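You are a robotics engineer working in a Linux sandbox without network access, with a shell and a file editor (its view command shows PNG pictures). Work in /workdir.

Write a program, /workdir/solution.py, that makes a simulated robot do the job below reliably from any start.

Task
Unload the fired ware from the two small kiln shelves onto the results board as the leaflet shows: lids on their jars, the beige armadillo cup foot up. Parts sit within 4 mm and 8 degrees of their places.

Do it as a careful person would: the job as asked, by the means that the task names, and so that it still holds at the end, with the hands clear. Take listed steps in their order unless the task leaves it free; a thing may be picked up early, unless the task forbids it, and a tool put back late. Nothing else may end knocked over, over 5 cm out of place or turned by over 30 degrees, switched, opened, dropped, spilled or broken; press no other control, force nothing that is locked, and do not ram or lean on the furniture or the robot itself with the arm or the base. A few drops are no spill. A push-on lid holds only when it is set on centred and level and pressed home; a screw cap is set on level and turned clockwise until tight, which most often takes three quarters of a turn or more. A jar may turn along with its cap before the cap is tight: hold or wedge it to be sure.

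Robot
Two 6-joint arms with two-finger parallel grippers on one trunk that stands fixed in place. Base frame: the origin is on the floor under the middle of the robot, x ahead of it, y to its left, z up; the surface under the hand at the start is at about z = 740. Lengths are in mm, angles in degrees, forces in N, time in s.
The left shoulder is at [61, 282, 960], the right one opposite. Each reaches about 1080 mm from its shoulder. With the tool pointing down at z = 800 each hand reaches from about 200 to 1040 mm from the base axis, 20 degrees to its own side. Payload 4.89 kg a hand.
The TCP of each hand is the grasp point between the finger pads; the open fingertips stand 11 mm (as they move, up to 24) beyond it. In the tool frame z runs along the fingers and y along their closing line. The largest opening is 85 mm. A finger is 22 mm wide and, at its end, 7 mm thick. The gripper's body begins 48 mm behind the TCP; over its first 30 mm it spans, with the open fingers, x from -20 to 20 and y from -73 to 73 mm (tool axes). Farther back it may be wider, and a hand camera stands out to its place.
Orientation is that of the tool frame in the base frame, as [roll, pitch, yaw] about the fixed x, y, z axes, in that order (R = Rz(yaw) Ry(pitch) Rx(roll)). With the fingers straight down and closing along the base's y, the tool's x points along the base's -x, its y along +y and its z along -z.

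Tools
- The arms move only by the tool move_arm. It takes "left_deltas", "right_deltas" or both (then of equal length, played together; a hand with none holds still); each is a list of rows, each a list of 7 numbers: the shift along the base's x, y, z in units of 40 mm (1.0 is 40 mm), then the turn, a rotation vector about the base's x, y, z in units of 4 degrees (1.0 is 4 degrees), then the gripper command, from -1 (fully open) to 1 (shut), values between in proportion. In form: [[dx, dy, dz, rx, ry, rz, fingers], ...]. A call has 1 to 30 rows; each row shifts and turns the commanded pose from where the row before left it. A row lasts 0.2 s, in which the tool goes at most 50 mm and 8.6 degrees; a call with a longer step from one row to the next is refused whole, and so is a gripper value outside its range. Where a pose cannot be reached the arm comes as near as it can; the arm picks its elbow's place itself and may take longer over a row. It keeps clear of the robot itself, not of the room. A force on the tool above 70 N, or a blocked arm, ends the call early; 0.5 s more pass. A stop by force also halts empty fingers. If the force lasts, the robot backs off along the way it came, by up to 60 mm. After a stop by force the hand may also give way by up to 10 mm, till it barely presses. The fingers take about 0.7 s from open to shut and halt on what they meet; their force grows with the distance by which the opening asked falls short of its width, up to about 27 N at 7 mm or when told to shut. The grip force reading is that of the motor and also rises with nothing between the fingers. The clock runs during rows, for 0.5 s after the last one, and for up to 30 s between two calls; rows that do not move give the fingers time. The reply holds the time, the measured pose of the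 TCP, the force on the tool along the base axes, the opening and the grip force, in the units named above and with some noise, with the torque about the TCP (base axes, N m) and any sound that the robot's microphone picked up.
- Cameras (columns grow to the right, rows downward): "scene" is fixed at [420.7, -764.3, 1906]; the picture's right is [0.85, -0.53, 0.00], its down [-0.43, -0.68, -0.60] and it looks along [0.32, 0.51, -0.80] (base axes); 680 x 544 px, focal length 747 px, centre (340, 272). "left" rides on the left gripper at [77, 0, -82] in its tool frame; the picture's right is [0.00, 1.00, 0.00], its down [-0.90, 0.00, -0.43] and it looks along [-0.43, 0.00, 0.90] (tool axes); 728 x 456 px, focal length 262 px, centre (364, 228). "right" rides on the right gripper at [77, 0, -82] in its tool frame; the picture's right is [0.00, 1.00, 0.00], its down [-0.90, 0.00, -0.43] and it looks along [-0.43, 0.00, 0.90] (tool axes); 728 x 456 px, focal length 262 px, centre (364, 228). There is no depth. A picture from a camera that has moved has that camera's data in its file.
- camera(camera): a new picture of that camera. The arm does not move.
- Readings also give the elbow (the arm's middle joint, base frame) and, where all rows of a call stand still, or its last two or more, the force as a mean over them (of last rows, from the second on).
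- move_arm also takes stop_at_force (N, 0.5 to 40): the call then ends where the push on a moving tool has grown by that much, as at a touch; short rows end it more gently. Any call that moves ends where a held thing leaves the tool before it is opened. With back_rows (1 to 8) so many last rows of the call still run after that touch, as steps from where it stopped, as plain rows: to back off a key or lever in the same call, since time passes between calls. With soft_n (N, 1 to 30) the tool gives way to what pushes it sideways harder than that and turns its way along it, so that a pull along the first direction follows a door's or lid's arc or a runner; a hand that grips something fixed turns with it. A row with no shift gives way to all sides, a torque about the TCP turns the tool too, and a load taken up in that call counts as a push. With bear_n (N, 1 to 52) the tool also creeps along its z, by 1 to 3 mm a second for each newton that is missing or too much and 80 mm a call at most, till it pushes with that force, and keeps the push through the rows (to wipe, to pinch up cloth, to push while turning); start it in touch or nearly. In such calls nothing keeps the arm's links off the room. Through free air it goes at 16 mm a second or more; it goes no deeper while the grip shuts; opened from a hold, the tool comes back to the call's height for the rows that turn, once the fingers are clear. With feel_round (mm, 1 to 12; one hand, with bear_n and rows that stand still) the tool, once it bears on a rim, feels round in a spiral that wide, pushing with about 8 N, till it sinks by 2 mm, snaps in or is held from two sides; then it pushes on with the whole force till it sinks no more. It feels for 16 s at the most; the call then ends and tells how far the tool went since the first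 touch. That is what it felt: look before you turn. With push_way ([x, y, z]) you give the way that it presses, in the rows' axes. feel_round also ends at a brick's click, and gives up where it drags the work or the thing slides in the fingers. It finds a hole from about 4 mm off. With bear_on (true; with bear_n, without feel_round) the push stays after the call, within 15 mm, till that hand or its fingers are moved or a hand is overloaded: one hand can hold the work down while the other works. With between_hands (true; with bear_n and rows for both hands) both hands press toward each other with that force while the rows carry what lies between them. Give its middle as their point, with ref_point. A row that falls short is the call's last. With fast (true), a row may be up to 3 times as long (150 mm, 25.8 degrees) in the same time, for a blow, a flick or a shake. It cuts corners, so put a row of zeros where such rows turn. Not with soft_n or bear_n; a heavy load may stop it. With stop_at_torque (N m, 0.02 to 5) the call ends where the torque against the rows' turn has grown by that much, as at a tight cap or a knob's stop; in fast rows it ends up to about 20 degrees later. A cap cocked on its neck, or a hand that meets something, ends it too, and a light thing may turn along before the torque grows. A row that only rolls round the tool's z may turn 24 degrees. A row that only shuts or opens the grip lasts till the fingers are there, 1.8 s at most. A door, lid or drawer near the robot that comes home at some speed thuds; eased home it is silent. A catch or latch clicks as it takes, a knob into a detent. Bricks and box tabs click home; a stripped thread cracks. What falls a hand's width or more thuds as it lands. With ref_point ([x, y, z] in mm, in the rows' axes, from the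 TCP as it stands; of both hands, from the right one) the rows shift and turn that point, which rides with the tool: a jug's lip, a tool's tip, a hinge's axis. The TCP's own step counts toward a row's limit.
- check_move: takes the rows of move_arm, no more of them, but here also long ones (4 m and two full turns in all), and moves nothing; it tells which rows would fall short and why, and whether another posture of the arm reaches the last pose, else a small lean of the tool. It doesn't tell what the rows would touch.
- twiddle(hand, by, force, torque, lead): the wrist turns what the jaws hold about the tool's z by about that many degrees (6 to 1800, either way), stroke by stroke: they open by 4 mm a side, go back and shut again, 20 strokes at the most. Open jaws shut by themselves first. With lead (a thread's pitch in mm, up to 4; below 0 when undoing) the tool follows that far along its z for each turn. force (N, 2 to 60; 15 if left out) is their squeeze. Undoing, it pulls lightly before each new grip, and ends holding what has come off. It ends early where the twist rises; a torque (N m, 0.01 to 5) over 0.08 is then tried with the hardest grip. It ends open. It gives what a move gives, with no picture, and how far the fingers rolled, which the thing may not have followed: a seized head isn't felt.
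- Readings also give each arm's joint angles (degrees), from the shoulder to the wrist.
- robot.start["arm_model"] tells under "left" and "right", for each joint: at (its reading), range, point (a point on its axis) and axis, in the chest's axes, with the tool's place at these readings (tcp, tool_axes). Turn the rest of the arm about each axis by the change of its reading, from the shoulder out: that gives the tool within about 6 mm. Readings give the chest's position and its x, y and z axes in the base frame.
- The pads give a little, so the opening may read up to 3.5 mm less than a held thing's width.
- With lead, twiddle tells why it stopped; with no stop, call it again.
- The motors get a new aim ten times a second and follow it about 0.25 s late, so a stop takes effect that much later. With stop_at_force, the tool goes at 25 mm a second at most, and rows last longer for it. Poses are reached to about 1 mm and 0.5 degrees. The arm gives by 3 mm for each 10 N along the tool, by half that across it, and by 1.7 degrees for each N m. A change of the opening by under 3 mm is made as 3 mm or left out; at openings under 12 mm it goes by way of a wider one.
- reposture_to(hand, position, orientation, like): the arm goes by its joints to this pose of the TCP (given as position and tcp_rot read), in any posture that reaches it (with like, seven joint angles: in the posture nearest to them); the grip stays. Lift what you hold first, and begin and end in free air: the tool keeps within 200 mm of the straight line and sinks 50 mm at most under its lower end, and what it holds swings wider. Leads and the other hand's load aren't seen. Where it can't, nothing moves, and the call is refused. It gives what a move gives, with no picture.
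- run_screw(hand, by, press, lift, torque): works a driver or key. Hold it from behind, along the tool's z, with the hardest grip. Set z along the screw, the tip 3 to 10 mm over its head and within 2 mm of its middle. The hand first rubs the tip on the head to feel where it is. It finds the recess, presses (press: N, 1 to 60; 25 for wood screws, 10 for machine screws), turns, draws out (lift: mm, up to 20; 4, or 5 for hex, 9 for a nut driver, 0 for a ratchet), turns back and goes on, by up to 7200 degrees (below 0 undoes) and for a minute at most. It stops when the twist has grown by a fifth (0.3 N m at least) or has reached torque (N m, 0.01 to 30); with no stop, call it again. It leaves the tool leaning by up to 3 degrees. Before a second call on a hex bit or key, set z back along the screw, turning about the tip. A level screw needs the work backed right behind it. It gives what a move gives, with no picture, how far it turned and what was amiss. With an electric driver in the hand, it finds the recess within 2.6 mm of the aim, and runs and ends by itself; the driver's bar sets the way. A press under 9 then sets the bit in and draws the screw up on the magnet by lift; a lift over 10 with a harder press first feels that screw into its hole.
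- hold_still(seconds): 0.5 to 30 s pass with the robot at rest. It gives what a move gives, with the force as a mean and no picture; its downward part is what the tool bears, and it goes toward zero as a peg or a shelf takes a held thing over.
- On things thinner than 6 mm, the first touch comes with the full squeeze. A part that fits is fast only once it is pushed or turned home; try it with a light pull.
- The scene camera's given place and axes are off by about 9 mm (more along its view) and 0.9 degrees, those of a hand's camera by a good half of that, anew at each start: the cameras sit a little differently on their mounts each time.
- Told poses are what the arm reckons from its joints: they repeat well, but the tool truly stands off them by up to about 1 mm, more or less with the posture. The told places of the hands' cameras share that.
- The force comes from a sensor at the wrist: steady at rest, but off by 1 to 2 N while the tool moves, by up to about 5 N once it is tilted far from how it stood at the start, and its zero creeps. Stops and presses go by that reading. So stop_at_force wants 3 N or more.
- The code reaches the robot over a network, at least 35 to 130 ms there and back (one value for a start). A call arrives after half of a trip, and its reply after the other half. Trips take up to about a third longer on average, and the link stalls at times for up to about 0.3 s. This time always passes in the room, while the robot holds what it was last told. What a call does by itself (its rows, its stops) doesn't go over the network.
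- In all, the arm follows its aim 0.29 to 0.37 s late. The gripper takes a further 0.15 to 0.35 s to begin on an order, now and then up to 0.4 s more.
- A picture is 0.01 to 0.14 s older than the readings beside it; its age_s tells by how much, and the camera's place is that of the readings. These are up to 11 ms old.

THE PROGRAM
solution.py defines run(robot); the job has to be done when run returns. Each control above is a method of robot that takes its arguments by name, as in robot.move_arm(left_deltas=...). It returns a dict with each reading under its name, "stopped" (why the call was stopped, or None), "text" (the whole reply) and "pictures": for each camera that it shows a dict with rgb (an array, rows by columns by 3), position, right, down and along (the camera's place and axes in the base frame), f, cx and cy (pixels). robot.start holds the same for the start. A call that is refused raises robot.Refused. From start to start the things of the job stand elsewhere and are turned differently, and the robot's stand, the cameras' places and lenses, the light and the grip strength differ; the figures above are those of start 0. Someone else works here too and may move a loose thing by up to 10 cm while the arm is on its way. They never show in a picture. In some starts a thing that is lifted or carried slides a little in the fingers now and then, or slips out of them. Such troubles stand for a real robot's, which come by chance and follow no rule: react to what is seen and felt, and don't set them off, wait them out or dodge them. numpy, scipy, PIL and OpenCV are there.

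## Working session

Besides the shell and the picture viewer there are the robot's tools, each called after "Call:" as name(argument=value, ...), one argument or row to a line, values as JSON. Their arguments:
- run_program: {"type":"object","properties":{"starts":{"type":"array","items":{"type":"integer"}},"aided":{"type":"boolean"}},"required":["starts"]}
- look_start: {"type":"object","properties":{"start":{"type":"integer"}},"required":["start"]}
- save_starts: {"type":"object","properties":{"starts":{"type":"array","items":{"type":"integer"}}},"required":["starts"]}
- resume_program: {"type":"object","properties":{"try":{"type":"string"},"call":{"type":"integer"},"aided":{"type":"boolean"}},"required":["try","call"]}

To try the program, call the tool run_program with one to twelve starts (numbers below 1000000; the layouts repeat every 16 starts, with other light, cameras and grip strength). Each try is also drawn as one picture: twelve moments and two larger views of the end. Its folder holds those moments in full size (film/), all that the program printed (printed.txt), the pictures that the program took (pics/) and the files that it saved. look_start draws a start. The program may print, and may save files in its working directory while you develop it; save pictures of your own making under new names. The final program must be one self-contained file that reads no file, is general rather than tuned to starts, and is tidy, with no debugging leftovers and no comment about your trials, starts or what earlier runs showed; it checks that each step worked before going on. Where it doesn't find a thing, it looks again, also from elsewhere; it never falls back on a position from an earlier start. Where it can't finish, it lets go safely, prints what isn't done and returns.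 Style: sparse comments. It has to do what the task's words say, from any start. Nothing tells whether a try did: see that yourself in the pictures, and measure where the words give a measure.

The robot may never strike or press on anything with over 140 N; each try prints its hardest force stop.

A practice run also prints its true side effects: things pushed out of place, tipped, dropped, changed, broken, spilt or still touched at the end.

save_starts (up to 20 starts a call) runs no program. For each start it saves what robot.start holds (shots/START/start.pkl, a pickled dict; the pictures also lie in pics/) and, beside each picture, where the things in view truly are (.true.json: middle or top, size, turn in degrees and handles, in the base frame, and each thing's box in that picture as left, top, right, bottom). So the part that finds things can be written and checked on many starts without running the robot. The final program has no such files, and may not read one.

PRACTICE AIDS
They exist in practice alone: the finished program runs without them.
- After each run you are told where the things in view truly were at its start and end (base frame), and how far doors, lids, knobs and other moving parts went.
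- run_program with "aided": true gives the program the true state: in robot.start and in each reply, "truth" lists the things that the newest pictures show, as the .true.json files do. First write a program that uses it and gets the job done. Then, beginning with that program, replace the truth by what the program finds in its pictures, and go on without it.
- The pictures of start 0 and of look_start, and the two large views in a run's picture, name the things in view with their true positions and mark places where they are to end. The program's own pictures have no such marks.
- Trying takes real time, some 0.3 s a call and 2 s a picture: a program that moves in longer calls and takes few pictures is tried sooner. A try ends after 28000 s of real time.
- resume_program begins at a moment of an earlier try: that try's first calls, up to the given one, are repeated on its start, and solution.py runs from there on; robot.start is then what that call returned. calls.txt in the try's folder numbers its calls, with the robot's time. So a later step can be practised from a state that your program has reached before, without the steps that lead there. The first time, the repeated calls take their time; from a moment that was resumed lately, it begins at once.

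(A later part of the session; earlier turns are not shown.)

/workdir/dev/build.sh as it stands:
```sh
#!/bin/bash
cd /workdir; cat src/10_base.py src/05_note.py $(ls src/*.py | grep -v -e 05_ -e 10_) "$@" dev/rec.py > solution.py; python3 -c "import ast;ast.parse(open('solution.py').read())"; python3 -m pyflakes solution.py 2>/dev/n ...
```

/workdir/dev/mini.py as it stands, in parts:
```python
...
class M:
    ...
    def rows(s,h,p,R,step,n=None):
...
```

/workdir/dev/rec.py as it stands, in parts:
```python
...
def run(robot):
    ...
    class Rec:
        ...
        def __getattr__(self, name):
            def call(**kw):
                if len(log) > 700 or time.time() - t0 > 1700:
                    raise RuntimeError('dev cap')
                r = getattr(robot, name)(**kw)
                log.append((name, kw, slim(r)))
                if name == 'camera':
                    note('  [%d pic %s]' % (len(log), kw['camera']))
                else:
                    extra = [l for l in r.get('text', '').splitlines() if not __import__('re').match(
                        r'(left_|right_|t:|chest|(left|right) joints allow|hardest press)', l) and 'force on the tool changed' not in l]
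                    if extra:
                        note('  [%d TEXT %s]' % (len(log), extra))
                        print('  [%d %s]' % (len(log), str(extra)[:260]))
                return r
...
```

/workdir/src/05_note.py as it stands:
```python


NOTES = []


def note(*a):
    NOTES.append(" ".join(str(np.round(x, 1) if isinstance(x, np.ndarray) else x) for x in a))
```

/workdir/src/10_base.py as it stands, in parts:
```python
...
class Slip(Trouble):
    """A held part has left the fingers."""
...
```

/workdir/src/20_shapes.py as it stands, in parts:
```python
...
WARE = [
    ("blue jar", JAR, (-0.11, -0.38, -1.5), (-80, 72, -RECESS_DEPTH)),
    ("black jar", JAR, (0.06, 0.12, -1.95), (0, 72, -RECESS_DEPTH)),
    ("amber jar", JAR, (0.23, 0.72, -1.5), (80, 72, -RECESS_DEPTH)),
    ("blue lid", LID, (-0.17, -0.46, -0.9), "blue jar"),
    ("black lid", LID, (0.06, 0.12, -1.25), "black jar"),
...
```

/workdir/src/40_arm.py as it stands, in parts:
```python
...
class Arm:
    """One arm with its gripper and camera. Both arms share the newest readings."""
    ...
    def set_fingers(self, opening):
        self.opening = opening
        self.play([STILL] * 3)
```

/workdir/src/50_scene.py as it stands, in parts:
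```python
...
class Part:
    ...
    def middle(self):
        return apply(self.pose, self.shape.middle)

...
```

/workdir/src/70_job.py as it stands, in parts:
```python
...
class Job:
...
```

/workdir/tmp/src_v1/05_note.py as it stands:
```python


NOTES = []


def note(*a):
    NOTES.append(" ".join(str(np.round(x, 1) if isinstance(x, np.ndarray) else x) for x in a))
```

Call:
run_program(
  starts=[16,17,20,23,9,10,14,15],
  aided=true,
)

```text
start 16: the program ran to its end; ended at 718 s after 340 calls; force stops 0; side effects: none; picture: runs/014_start16/film.png
truly, at the start (base frame, mm): results board middle [867.0, -39.0, 763.0], turned -90.0 degrees; armadillo cup middle [802.0, -357.0, 787.0], turned -85.0 degrees; armadillo cup middle [876.0, 361.0, 787.0], turned -92.0 degrees; armadillo cup middle [782.0, 234.0, 787.0], turned -92.0 degrees; armadillo cup middle [892.0, -349.0, 787.0], turned -85.0 degrees; spice jar middle [971.0, 228.0, 792.0], turned -92.0 degrees; spice jar lid middle [904.0, -478.0, 781.0], turned -175.0 degrees; spice jar middle [992.0, -339.0, 792.0], turned -85.0 degrees; spice jar lid middle [876.0, 231.0, 781.0], turned 178.0 degrees; spice jar middle [1004.0, -469.0, 792.0], turned -85.0 degrees; spice jar lid middle [786.0, 364.0, 781.0], turned 178.0 degrees; posy vase middle [976.0, 357.0, 806.0], turned -92.0 degrees; posy vase middle [948.0, -409.0, 806.0], turned -85.0 degrees; draw ring middle [814.0, -486.0, 772.0], turned -85.0 degrees; draw ring middle [829.0, 298.0, 772.0], turned -92.0 degrees; draw ring middle [853.0, -417.0, 772.0], turned -85.0 degrees
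truly, at the end (base frame, mm): results board middle [867.0, -39.0, 763.0], turned -90.0 degrees; armadillo cup middle [860.0, 81.0, 776.0], turned 73.0 degrees; armadillo cup middle [862.0, 1.0, 776.0], turned -99.0 degrees; armadillo cup middle [862.0, -79.0, 776.0], turned -138.0 degrees; armadillo cup middle [861.0, -159.0, 776.0], turned 47.0 degrees; spice jar middle [938.0, 41.0, 781.0], turned -122.0 degrees; spice jar lid middle [938.0, 41.0, 817.0], turned -136.0 degrees; spice jar middle [938.0, -39.0, 781.0], turned 31.0 degrees; spice jar lid middle [938.0, -39.0, 817.0], turned 140.0 degrees; spice jar middle [939.0, -118.0, 781.0], turned 7.0 degrees; spice jar lid middle [939.0, -117.0, 817.0], turned -172.0 degrees; posy vase middle [938.0, 121.0, 795.0], turned -114.0 degrees; posy vase middle [940.0, -200.0, 795.0], turned -66.0 degrees; draw ring middle [787.0, 126.0, 769.0], turned -35.0 degrees; draw ring middle [788.0, 67.0, 769.0], turned -78.0 degrees; draw ring middle [789.0, 8.0, 769.0], turned -81.0 degrees
Not done: []
calls 340 real 1006

start 17: the program ran to its end; ended at 664 s after 319 calls; force stops 0; side effects: none; picture: runs/014_start17/film.png
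truly, at the start (base frame, mm): results board middle [812.0, -52.0, 763.0], turned -94.0 degrees; armadillo cup middle [830.0, -360.0, 787.0], turned -80.0 degrees; armadillo cup middle [841.0, 371.0, 787.0], turned -93.0 degrees; armadillo cup middle [745.0, 245.0, 787.0], turned -93.0 degrees; armadillo cup middle [919.0, -344.0, 787.0], turned -80.0 degrees; spice jar middle [935.0, 236.0, 792.0], turned -93.0 degrees; spice jar lid middle [941.0, -472.0, 781.0], turned -170.0 degrees; spice jar middle [1017.0, -327.0, 792.0], turned -80.0 degrees; spice jar lid middle [840.0, 241.0, 781.0], turned 177.0 degrees; spice jar middle [1040.0, -455.0, 792.0], turned -80.0 degrees; spice jar lid middle [751.0, 375.0, 781.0], turned 177.0 degrees; posy vase middle [941.0, 366.0, 806.0], turned -93.0 degrees; posy vase middle [979.0, -399.0, 806.0], turned -80.0 degrees; draw ring middle [853.0, -488.0, 772.0], turned -80.0 degrees; draw ring middle [793.0, 308.0, 772.0], turned -93.0 degrees; draw ring middle [886.0, -416.0, 772.0], turned -80.0 degrees
truly, at the end (base frame, mm): results board middle [812.0, -52.0, 763.0], turned -94.0 degrees; armadillo cup middle [816.0, 68.0, 776.0], turned 65.0 degrees; armadillo cup middle [809.0, -12.0, 776.0], turned -111.0 degrees; armadillo cup middle [803.0, -92.0, 776.0], turned -147.0 degrees; armadillo cup middle [797.0, -171.0, 776.0], turned -18.0 degrees; spice jar middle [891.0, 22.0, 781.0], turned -124.0 degrees; spice jar lid middle [891.0, 21.0, 817.0], turned -137.0 degrees; spice jar middle [884.0, -57.0, 781.0], turned 50.0 degrees; spice jar lid middle [884.0, -58.0, 817.0], turned 143.0 degrees; spice jar middle [877.0, -138.0, 781.0], turned -114.0 degrees; spice jar lid middle [877.0, -138.0, 817.0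], turned 127.0 degrees; posy vase middle [897.0, 103.0, 795.0], turned -107.0 degrees; posy vase middle [872.0, -219.0, 795.0], turned -86.0 degrees; draw ring middle [747.0, 119.0, 769.0], turned -66.0 degrees; draw ring middle [743.0, 61.0, 769.0], turned -88.0 degrees; draw ring middle [738.0, 2.0, 769.0], turned -83.0 degrees
Not done: []
calls 319 real 922

start 20: the program ran to its end; ended at 662 s after 321 calls; force stops 0; side effects: none; picture: runs/014_start20/film.png
truly, at the start (base frame, mm): results board middle [849.0, 12.0, 763.0], turned -97.0 degrees; armadillo cup middle [809.0, -294.0, 787.0], turned -101.0 degrees; armadillo cup middle [883.0, 439.0, 787.0], turned -99.0 degrees; armadillo cup middle [773.0, 326.0, 787.0], turned -99.0 degrees; armadillo cup middle [898.0, -311.0, 787.0], turned -101.0 degrees; spice jar middle [961.0, 295.0, 792.0], turned -99.0 degrees; spice jar lid middle [872.0, -439.0, 781.0], turned 169.0 degrees; spice jar middle [996.0, -331.0, 792.0], turned -101.0 degrees; spice jar lid middle [867.0, 310.0, 781.0], turned 171.0 degrees; spice jar middle [970.0, -458.0, 792.0], turned -101.0 degrees; spice jar lid middle [794.0, 454.0, 781.0], turned 171.0 degrees; posy vase middle [982.0, 423.0, 806.0], turned -99.0 degrees; posy vase middle [934.0, -385.0, 806.0], turned -101.0 degrees; draw ring middle [784.0, -421.0, 772.0], turned -101.0 degrees; draw ring middle [828.0, 382.0, 772.0], turned -99.0 degrees; draw ring middle [841.0, -366.0, 772.0], turned -101.0 degrees
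truly, at the end (base frame, mm): results board middle [849.0, 12.0, 763.0], turned -97.0 degrees; armadillo cup middle [859.0, 132.0, 776.0], turned -78.0 degrees; armadillo cup middle [849.0, 53.0, 776.0], turned -121.0 degrees; armadillo cup middle [838.0, -27.0, 776.0], turned -112.0 degrees; armadillo cup middle [829.0, -106.0, 776.0], turned -3.0 degrees; spice jar middle [931.0, 83.0, 781.0], turned -123.0 degrees; spice jar lid middle [932.0, 83.0, 817.0], turned -137.0 degrees; spice jar middle [920.0, 3.0, 781.0], turned -87.0 degrees; spice jar lid middle [921.0, 3.0, 817.0], turned 134.0 degrees; spice jar middle [912.0, -75.0, 781.0], turned -11.0 degrees; spice jar lid middle [912.0, -75.0, 817.0], turned 122.0 degrees; posy vase middle [941.0, 162.0, 795.0], turned -112.0 degrees; posy vase middle [902.0, -155.0, 795.0], turned -98.0 degrees; draw ring middle [792.0, 185.0, 769.0], turned -54.0 degrees; draw ring middle [785.0, 128.0, 769.0], turned -97.0 degrees; draw ring middle [778.0, 71.0, 769.0], turned -120.0 degrees
Not done: []
calls 321 real 927

start 23: the program ran to its end; ended at 675 s after 329 calls; force stops 0; side effects: none; picture: runs/014_start23/film.png
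truly, at the start (base frame, mm): results board middle [763.0, -23.0, 763.0], turned -93.0 degrees; armadillo cup middle [782.0, -362.0, 787.0], turned -90.0 degrees; armadillo cup middle [867.0, 393.0, 787.0], turned -98.0 degrees; armadillo cup middle [759.0, 278.0, 787.0], turned -98.0 degrees; armadillo cup middle [872.0, -361.0, 787.0], turned -90.0 degrees; spice jar middle [947.0, 250.0, 792.0], turned -98.0 degrees; spice jar lid middle [872.0, -491.0, 781.0], turned -180.0 degrees; spice jar middle [972.0, -361.0, 792.0], turned -90.0 degrees; spice jar lid middle [853.0, 264.0, 781.0], turned 172.0 degrees; spice jar middle [972.0, -491.0, 792.0], turned -90.0 degrees; spice jar lid middle [778.0, 406.0, 781.0], turned 172.0 degrees; posy vase middle [966.0, 379.0, 806.0], turned -98.0 degrees; posy vase middle [922.0, -426.0, 806.0], turned -90.0 degrees; draw ring middle [782.0, -492.0, 772.0], turned -90.0 degrees; draw ring middle [813.0, 335.0, 772.0], turned -98.0 degrees; draw ring middle [827.0, -427.0, 772.0], turned -90.0 degrees
truly, at the end (base frame, mm): results board middle [763.0, -23.0, 763.0], turned -93.0 degrees; armadillo cup middle [763.0, 97.0, 776.0], turned 73.0 degrees; armadillo cup middle [758.0, 16.0, 776.0], turned -115.0 degrees; armadillo cup middle [756.0, -63.0, 776.0], turned -176.0 degrees; armadillo cup middle [749.0, -144.0, 776.0], turned 133.0 degrees; spice jar middle [839.0, 53.0, 781.0], turned -111.0 degrees; spice jar lid middle [839.0, 53.0, 817.0], turned -97.0 degrees; spice jar middle [835.0, -27.0, 781.0], turned -176.0 degrees; spice jar lid middle [836.0, -27.0, 817.0], turned 151.0 degrees; spice jar middle [830.0, -106.0, 781.0], turned -115.0 degrees; spice jar lid middle [830.0, -106.0, 817.0],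 turned 123.0 degrees; posy vase middle [844.0, 133.0, 795.0], turned -107.0 degrees; posy vase middle [827.0, -187.0, 795.0], turned -79.0 degrees; draw ring middle [694.0, 146.0, 769.0], turned -75.0 degrees; draw ring middle [690.0, 88.0, 769.0], turned -83.0 degrees; draw ring middle [688.0, 30.0, 769.0], turned -90.0 degrees
yellow ring: it is not where it was
Not done: []
calls 329 real 948

start 9: the program ran to its end; ended at 696 s after 346 calls; force stops 0; side effects: none; picture: runs/014_start9/film.png
truly, at the start (base frame, mm): results board middle [854.0, 50.0, 763.0], turned -89.0 degrees; armadillo cup middle [743.0, -288.0, 787.0], turned -74.0 degrees; armadillo cup middle [827.0, 456.0, 787.0], turned -98.0 degrees; armadillo cup middle [719.0, 341.0, 787.0], turned -98.0 degrees; armadillo cup middle [830.0, -263.0, 787.0], turned -74.0 degrees; spice jar middle [907.0, 313.0, 792.0], turned -98.0 degrees; spice jar lid middle [866.0, -388.0, 781.0], turned -164.0 degrees; spice jar middle [926.0, -235.0, 792.0], turned -74.0 degrees; spice jar lid middle [813.0, 327.0, 781.0], turned 172.0 degrees; spice jar middle [962.0, -360.0, 792.0], turned -74.0 degrees; spice jar lid middle [738.0, 470.0, 781.0], turned 172.0 degrees; posy vase middle [926.0, 442.0, 806.0], turned -98.0 degrees; posy vase middle [896.0, -311.0, 806.0], turned -74.0 degrees; draw ring middle [780.0, -413.0, 772.0], turned -74.0 degrees; draw ring middle [773.0, 399.0, 772.0], turned -98.0 degrees; draw ring middle [805.0, -338.0, 772.0], turned -74.0 degrees
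truly, at the end (base frame, mm): results board middle [854.0, 50.0, 763.0], turned -89.0 degrees; armadillo cup middle [847.0, 171.0, 776.0], turned 93.0 degrees; armadillo cup middle [848.0, 90.0, 776.0], turned -112.0 degrees; armadillo cup middle [849.0, 10.0, 776.0], turned -104.0 degrees; armadillo cup middle [850.0, -69.0, 776.0], turned 1.0 degrees; spice jar middle [926.0, 131.0, 781.0], turned -123.0 degrees; spice jar lid middle [927.0, 132.0, 817.0], turned 176.0 degrees; spice jar middle [924.0, 51.0, 781.0], turned 20.0 degrees; spice jar lid middle [925.0, 52.0, 817.0], turned 139.0 degrees; spice jar middle [926.0, -29.0, 781.0], turned 14.0 degrees; spice jar lid middle [927.0, -28.0, 817.0], turned 118.0 degrees; posy vase middle [926.0, 213.0, 795.0], turned -107.0 degrees; posy vase middle [930.0, -110.0, 795.0], turned -43.0 degrees; draw ring middle [775.0, 215.0, 769.0], turned -27.0 degrees; draw ring middle [775.0, 156.0, 769.0], turned -95.0 degrees; draw ring middle [776.0, 99.0, 769.0], turned -76.0 degrees
white vase: it is not where it was
Not done: []
calls 346 real 979

start 10: the program ran to its end; ended at 667 s after 334 calls; force stops 0; side effects: none; picture: runs/014_start10/film.png
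truly, at the start (base frame, mm): results board middle [833.0, -77.0, 763.0], turned -94.0 degrees; armadillo cup middle [711.0, -390.0, 787.0], turned -85.0 degrees; armadillo cup middle [859.0, 348.0, 787.0], turned -82.0 degrees; armadillo cup middle [788.0, 207.0, 787.0], turned -82.0 degrees; armadillo cup middle [801.0, -382.0, 787.0], turned -85.0 degrees; spice jar middle [976.0, 233.0, 792.0], turned -82.0 degrees; spice jar lid middle [812.0, -512.0, 781.0], turned -175.0 degrees; spice jar middle [900.0, -374.0, 792.0], turned -85.0 degrees; spice jar lid middle [882.0, 220.0, 781.0], turned -172.0 degrees; spice jar middle [911.0, -503.0, 792.0], turned -85.0 degrees; spice jar lid middle [770.0, 336.0, 781.0], turned -172.0 degrees; posy vase middle [958.0, 362.0, 806.0], turned -82.0 degrees; posy vase middle [856.0, -443.0, 806.0], turned -85.0 degrees; draw ring middle [722.0, -520.0, 772.0], turned -85.0 degrees; draw ring middle [824.0, 277.0, 772.0], turned -82.0 degrees; draw ring middle [761.0, -451.0, 772.0], turned -85.0 degrees
truly, at the end (base frame, mm): results board middle [833.0, -77.0, 763.0], turned -94.0 degrees; armadillo cup middle [835.0, 44.0, 776.0], turned 69.0 degrees; armadillo cup middle [830.0, -37.0, 776.0], turned -92.0 degrees; armadillo cup middle [824.0, -116.0, 776.0], turned -132.0 degrees; armadillo cup middle [819.0, -196.0, 776.0], turned 63.0 degrees; spice jar middle [910.0, -1.0, 781.0], turned -103.0 degrees; spice jar lid middle [911.0, -2.0, 817.0], turned -84.0 degrees; spice jar middle [905.0, -82.0, 781.0], turned 43.0 degrees; spice jar lid middle [905.0, -82.0, 817.0], turned 150.0 degrees; spice jar middle [900.0, -161.0, 781.0], turned -83.0 degrees; spice jar lid middle [901.0, -162.0, 817.0], turned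 -179.0 degrees; posy vase middle [917.0, 78.0, 795.0], turned -124.0 degrees; posy vase middle [895.0, -242.0, 795.0], turned -79.0 degrees; draw ring middle [767.0, 93.0, 769.0], turned -67.0 degrees; draw ring middle [763.0, 36.0, 769.0], turned -71.0 degrees; draw ring middle [758.0, -23.0, 769.0], turned -80.0 degrees
Not done: []
calls 334 real 936

start 14: the program ran to its end; ended at 659 s after 317 calls; force stops 0; side effects: none; picture: runs/014_start14/film.png
truly, at the start (base frame, mm): results board middle [796.0, 2.0, 763.0], turned -91.0 degrees; armadillo cup middle [808.0, -346.0, 787.0], turned -71.0 degrees; armadillo cup middle [814.0, 399.0, 787.0], turned -88.0 degrees; armadillo cup middle [728.0, 266.0, 787.0], turned -88.0 degrees; armadillo cup middle [893.0, -318.0, 787.0], turned -71.0 degrees; spice jar middle [918.0, 273.0, 792.0], turned -88.0 degrees; spice jar lid middle [935.0, -441.0, 781.0], turned -161.0 degrees; spice jar middle [988.0, -286.0, 792.0], turned -71.0 degrees; spice jar lid middle [823.0, 270.0, 781.0], turned -178.0 degrees; spice jar middle [1030.0, -409.0, 792.0], turned -71.0 degrees; spice jar lid middle [724.0, 396.0, 781.0], turned -178.0 degrees; posy vase middle [914.0, 403.0, 806.0], turned -88.0 degrees; posy vase middle [962.0, -363.0, 806.0], turned -71.0 degrees; draw ring middle [850.0, -470.0, 772.0], turned -71.0 degrees; draw ring middle [771.0, 333.0, 772.0], turned -88.0 degrees; draw ring middle [872.0, -394.0, 772.0], turned -71.0 degrees
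truly, at the end (base frame, mm): results board middle [796.0, 2.0, 763.0], turned -91.0 degrees; armadillo cup middle [792.0, 122.0, 776.0], turned 81.0 degrees; armadillo cup middle [791.0, 42.0, 776.0], turned -99.0 degrees; armadillo cup middle [789.0, -38.0, 776.0], turned -87.0 degrees; armadillo cup middle [787.0, -118.0, 776.0], turned 128.0 degrees; spice jar middle [869.0, 81.0, 781.0], turned -99.0 degrees; spice jar lid middle [870.0, 81.0, 817.0], turned -84.0 degrees; spice jar middle [867.0, 1.0, 781.0], turned 57.0 degrees; spice jar lid middle [868.0, 2.0, 817.0], turned 158.0 degrees; spice jar middle [866.0, -79.0, 781.0], turned -102.0 degrees; spice jar lid middle [867.0, -78.0, 817.0], turned 135.0 degrees; posy vase middle [871.0, 161.0, 795.0], turned -99.0 degrees; posy vase middle [866.0, -159.0, 795.0], turned -63.0 degrees; draw ring middle [721.0, 168.0, 769.0], turned -19.0 degrees; draw ring middle [720.0, 111.0, 769.0], turned -79.0 degrees; draw ring middle [719.0, 52.0, 769.0], turned -67.0 degrees
Not done: []
calls 317 real 908

start 15: the program ran to its end; ended at 683 s after 321 calls; force stops 0; side effects: none; picture: runs/014_start15/film.png
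truly, at the start (base frame, mm): results board middle [828.0, 41.0, 763.0], turned -90.0 degrees; armadillo cup middle [780.0, -249.0, 787.0], turned -82.0 degrees; armadillo cup middle [790.0, 460.0, 787.0], turned -95.0 degrees; armadillo cup middle [690.0, 337.0, 787.0], turned -95.0 degrees; armadillo cup middle [869.0, -236.0, 787.0], turned -82.0 degrees; spice jar middle [879.0, 322.0, 792.0], turned -95.0 degrees; spice jar lid middle [888.0, -365.0, 781.0], turned -172.0 degrees; spice jar middle [968.0, -222.0, 792.0], turned -82.0 degrees; spice jar lid middle [784.0, 330.0, 781.0], turned 175.0 degrees; spice jar middle [987.0, -350.0, 792.0], turned -82.0 degrees; spice jar lid middle [700.0, 467.0, 781.0], turned 175.0 degrees; posy vase middle [889.0, 452.0, 806.0], turned -95.0 degrees; posy vase middle [928.0, -293.0, 806.0], turned -82.0 degrees; draw ring middle [799.0, -378.0, 772.0], turned -82.0 degrees; draw ring middle [740.0, 398.0, 772.0], turned -95.0 degrees; draw ring middle [834.0, -307.0, 772.0], turned -82.0 degrees
truly, at the end (base frame, mm): results board middle [828.0, 41.0, 763.0], turned -90.0 degrees; armadillo cup middle [823.0, 162.0, 776.0], turned 0.0 degrees; armadillo cup middle [822.0, 82.0, 776.0], turned -113.0 degrees; armadillo cup middle [822.0, 1.0, 776.0], turned -104.0 degrees; armadillo cup middle [822.0, -79.0, 776.0], turned -9.0 degrees; spice jar middle [900.0, 121.0, 781.0], turned -109.0 degrees; spice jar lid middle [900.0, 121.0, 817.0], turned -136.0 degrees; spice jar middle [900.0, 42.0, 781.0], turned 34.0 degrees; spice jar lid middle [900.0, 42.0, 817.0], turned 141.0 degrees; spice jar middle [900.0, -38.0, 781.0], turned 17.0 degrees; spice jar lid middle [901.0, -38.0, 817.0], turned 126.0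 degrees; posy vase middle [901.0, 203.0, 795.0], turned -109.0 degrees; posy vase middle [900.0, -120.0, 795.0], turned -80.0 degrees; draw ring middle [751.0, 207.0, 769.0], turned -38.0 degrees; draw ring middle [751.0, 149.0, 769.0], turned -93.0 degrees; draw ring middle [751.0, 91.0, 769.0], turned -87.0 degrees
Not done: []
calls 321 real 940
```

View /workdir/runs/014_start16/film.png

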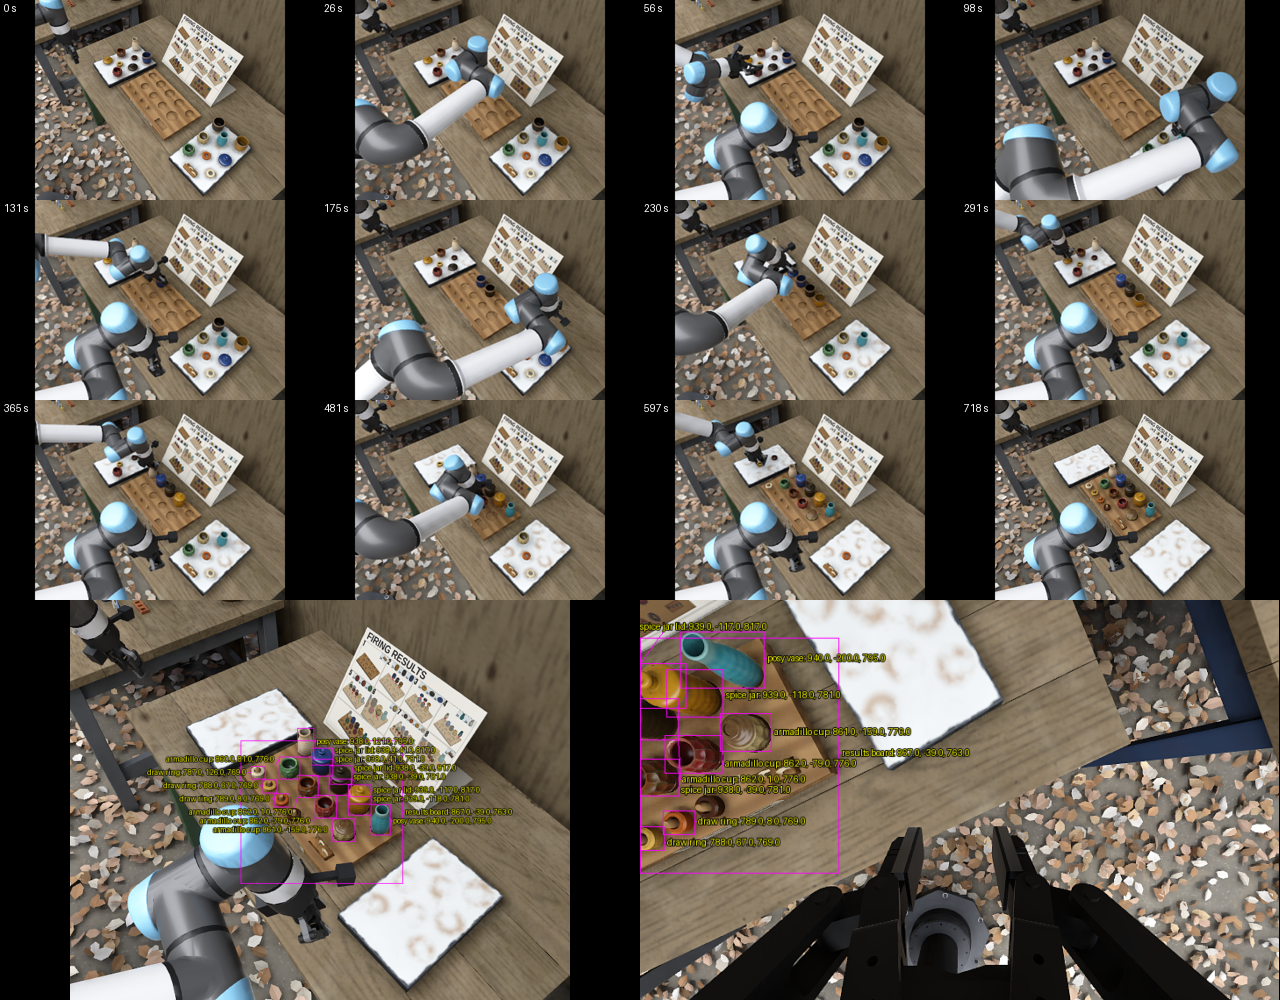

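```bash
cd /workdir && export OMP_NUM_THREADS=1; for d in runs/014_*; do echo == $d; grep -E "TROUBLE|SEARCH|weak|CLEAR|TEXT|leaflet|landing .* \[" $d/notes.txt | cut -c1-170; done; ls runs/014_start16 runs/014_start16/film
```

```text
== runs/014_start10
leaflet 0.79 [1002.9  -73.2  745.2] -92.6250783319264
landing amber lid [ 750.1 -123.5  762. ] 1.2
== runs/014_start14
leaflet 0.87 [1042.5   20.4  749. ] -96.69587484597834
== runs/014_start15
leaflet 0.87 [1055.7  147.3  748.5] -103.86268646063323
== runs/014_start16
leaflet 0.88 [1061.6   -8.1  748.4] -89.30877299662154
landing amber lid [787.4 -92.1 762. ] 1.2
== runs/014_start17
leaflet 0.79 [1012.6  -36.1  745.7] -95.03771178831475
== runs/014_start20
leaflet 0.87 [1108.6   42.7  749.3] -91.88332425347659
== runs/014_start23
leaflet 0.80 [1051.6  -80.9  746.7] -83.61401078642335
TROUBLE it is not where it was
SEARCH yellow ring [813.8 334.7 765. ]
== runs/014_start9
leaflet 0.80 [1030.7  106.7  745.8] -85.46923195666004
landing blue lid [774.9  -3.1 762. ] 0.2
TROUBLE it is not where it was
SEARCH white vase [925.8 442.  765. ]
weak amber lid 0.40 shown 0.88
runs/014_start16:
calls.txt
film
film.png
log.pkl
notes.txt
pics
printed.txt
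solution.py

runs/014_start16/film:
00_0s.png
01_26s.png
02_56s.png
03_98s.png
04_131s.png
05_175s.png
06_230s.png
07_291s.png
08_365s.png
09_481s.png
10_597s.png
11_718s.png
```

```bash
cd /workdir && export OMP_NUM_THREADS=1; timeout 550 python3 dev/slides.py $(ls runs | grep ^014) 2>&1 | cut -c1-200; grep -h "^down" runs/014_*/notes.txt | awk '{print $4}' | sort -n | uniq -c | tr '\n' ' '
```

```text
start10 145 amber lid grip 0.85 [-1.4  0.   1.4] [-0.  -0.2 -0. ] | true [0.7 0.2 0.2] (0, 20.8)
start10 147 amber lid grip 0.83 [0. 0. 0.] [0. 0. 0.] | true [ 0.2 -0.6 -0.5] (1, 20.8)
start10 149 amber lid grip 0.80 [0. 0. 0.] [0. 0. 0.] | true [-0.2 -0.6 -0.2] (1, 20.8)
start15 68 black jar grip 0.60 [0. 0. 0.] [0. 0. 0.] | true [-1.2  1.7 -0.8] (1, 53.6)
start15 70 black jar grip 0.57 [0. 0. 0.] [0. 0. 0.] | true [-1.3  2.  -1.1] (0, 53.6)
start15 84 amber jar grip 0.68 [0. 0. 0.] [0. 0. 0.] | true [-1.8 -0.1 -0.6] (0, 53.2)
start15 86 amber jar grip 0.67 [0. 0. 0.] [0. 0. 0.] | true [-1.6  0.9 -0.9] (0, 53.2)
start20 52 blue jar grip 0.64 [-0.9 -0.  -1.5] [-0.   1.2 -0. ] | true [ 1.  -0.1 -2.4] (3, 51.8)
start23 233 beige cup grip 0.43 [0. 0. 0.] [0. 0. 0.] | true [-1.9  0.9  0.1] (180, 57.7)
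start23 235 beige cup grip 0.49 [-0.1 -0.2  1.8] [-0.2  0.3 -0.1] | true [-1.9  0.4  0.7] (180, 57.7)
      1 -2.1       1 -1.4       1 -1.0       2 -0.8       1 -0.6       1 -0.5      10 -0.4      11 -0.3      17 -0.2      25 -0.1      13 -0.0      17 0.0      19 0.1       7 0.2       5 0.3       3 0.4       2 0.7       1 0.8       1 1.2       1 1.4 
```

```bash
cd /workdir && cat dev/test_lid.py; grep -l "left the tool" runs/*/notes.txt runs/*/printed.txt; grep -h -B6 -A8 "left the tool" runs/012*/notes.txt | cut -c1-300
```

```text
def _do(self):
    self.park(self.arms["left"])
    self.set_up()
    for hand in ("left", "right"):
        self.survey_shelf(self.arms[hand])
    parts = list(self.scene.parts.values())
    for part in parts[:3]:
        note("=====", part.name)
        self.deliver(part)
    rng = np.random.default_rng(int(self.scene.board[0][0] * 10))
    goal = self.scene.goal
    err = np.zeros(3)
    self.scene.goal = lambda p: shifted(goal(p), err) if p.shape is LID and p.arm else goal(p)
    for part in parts[3:6]:
        for k in range(4):
            note("=====", part.name, k)
            try:
                self.fetch(part)
                cost, tool, bench = self.landing(part)
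                if bench:
                    self.set_down(part, tool, bench)
                    continue
                a = rng.uniform(0, 6.283)
                e = np.array([np.cos(a), np.sin(a), 0]) * (2.0 + 0.5 * k) + UP * rng.uniform(-0.7, 0.7)
                err[:] = yawed(yaw_of(tool[1])) @ e
                n0 = len(NOTES)
                note("INJECT", e)
                self.set_down(part, tool, bench)
            except Trouble as t:
                note("TROUBLE", str(t))
                err[:] = 0
                if part.arm:
                    self.put_aside(part)
            err[:] = 0
    for arm in self.arms.values():
        self.park(arm)


Job.do = _do
runs/011_start8/notes.txt
runs/012_start20/notes.txt
runs/011_start8/printed.txt
runs/012_start20/printed.txt
way white vase left 0.7
  [142 pic left]
pick white vase 0.68 [981.4 422.8 765. ] [-1.1 -0.1  0. ]
width 32.4 [0.3 0.9 0.9]
  [145 pic left]
landing white vase goal 0.3
  [147 TEXT ['stopped in row 10 (left hand): the held thing left the tool; the commanded pose is now the measured one']]
TROUBLE it has slipped
after slip 0.0 [955.1 280.1 943.4]
SEARCH white vase [959.4 283.  898.9]
  [151 pic left]
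  [153 pic left]
  [155 pic left]
   hunt white vase 0.78 [964.2 381.8 790.6] [-0.5  0.9 -0.1]
way white vase None inf
```

```bash
cd /workdir && cat > dev/test_drop.py <<'EOF'


_play, _init = Arm.play, Job.__init__
DROP = {}


def _job_init(self, robot):
    _init(self, robot)
    rng = np.random.default_rng(int(abs(robot.start["left_position"][0] * 10)) + SEED)
    names = [w[0] for w in WARE]
    DROP.update(job=self, rng=rng, todo=set(rng.choice(names, COUNT, replace=False)))
    print("will drop", sorted(map(str, DROP["todo"])))


def _drop_play(self, rows, **options):
    held = [p for p in DROP["job"].scene.held() if p.arm is self and p.name in DROP["todo"]]
    if held and len(rows) > 8 and not options:
        rng = DROP["rng"]
        DROP["todo"].discard(held[0].name)
        k = int(rng.integers(1, len(rows) - 2))
        _play(self, rows[:k])
        self.opening = self.width + 8
        _play(self, rows[k:k + 3])
        note("DROPPED", held[0].name, held[0].middle)
        print("DROPPED", held[0].name, held[0].middle.round())
        self.set_fingers(0)
        raise Slip("it has slipped")
    return _play(self, rows, **options)


Arm.play, Job.__init__ = _drop_play, _job_init
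SEED, COUNT = 1, 3
EOF
sed -i 's/len(log) > 700 or time.time() - t0 > 1700/len(log) > 900 or time.time() - t0 > 3000/' dev/rec.py; dev/build.sh dev/test_drop.py
```

```text
1621 solution.py
```

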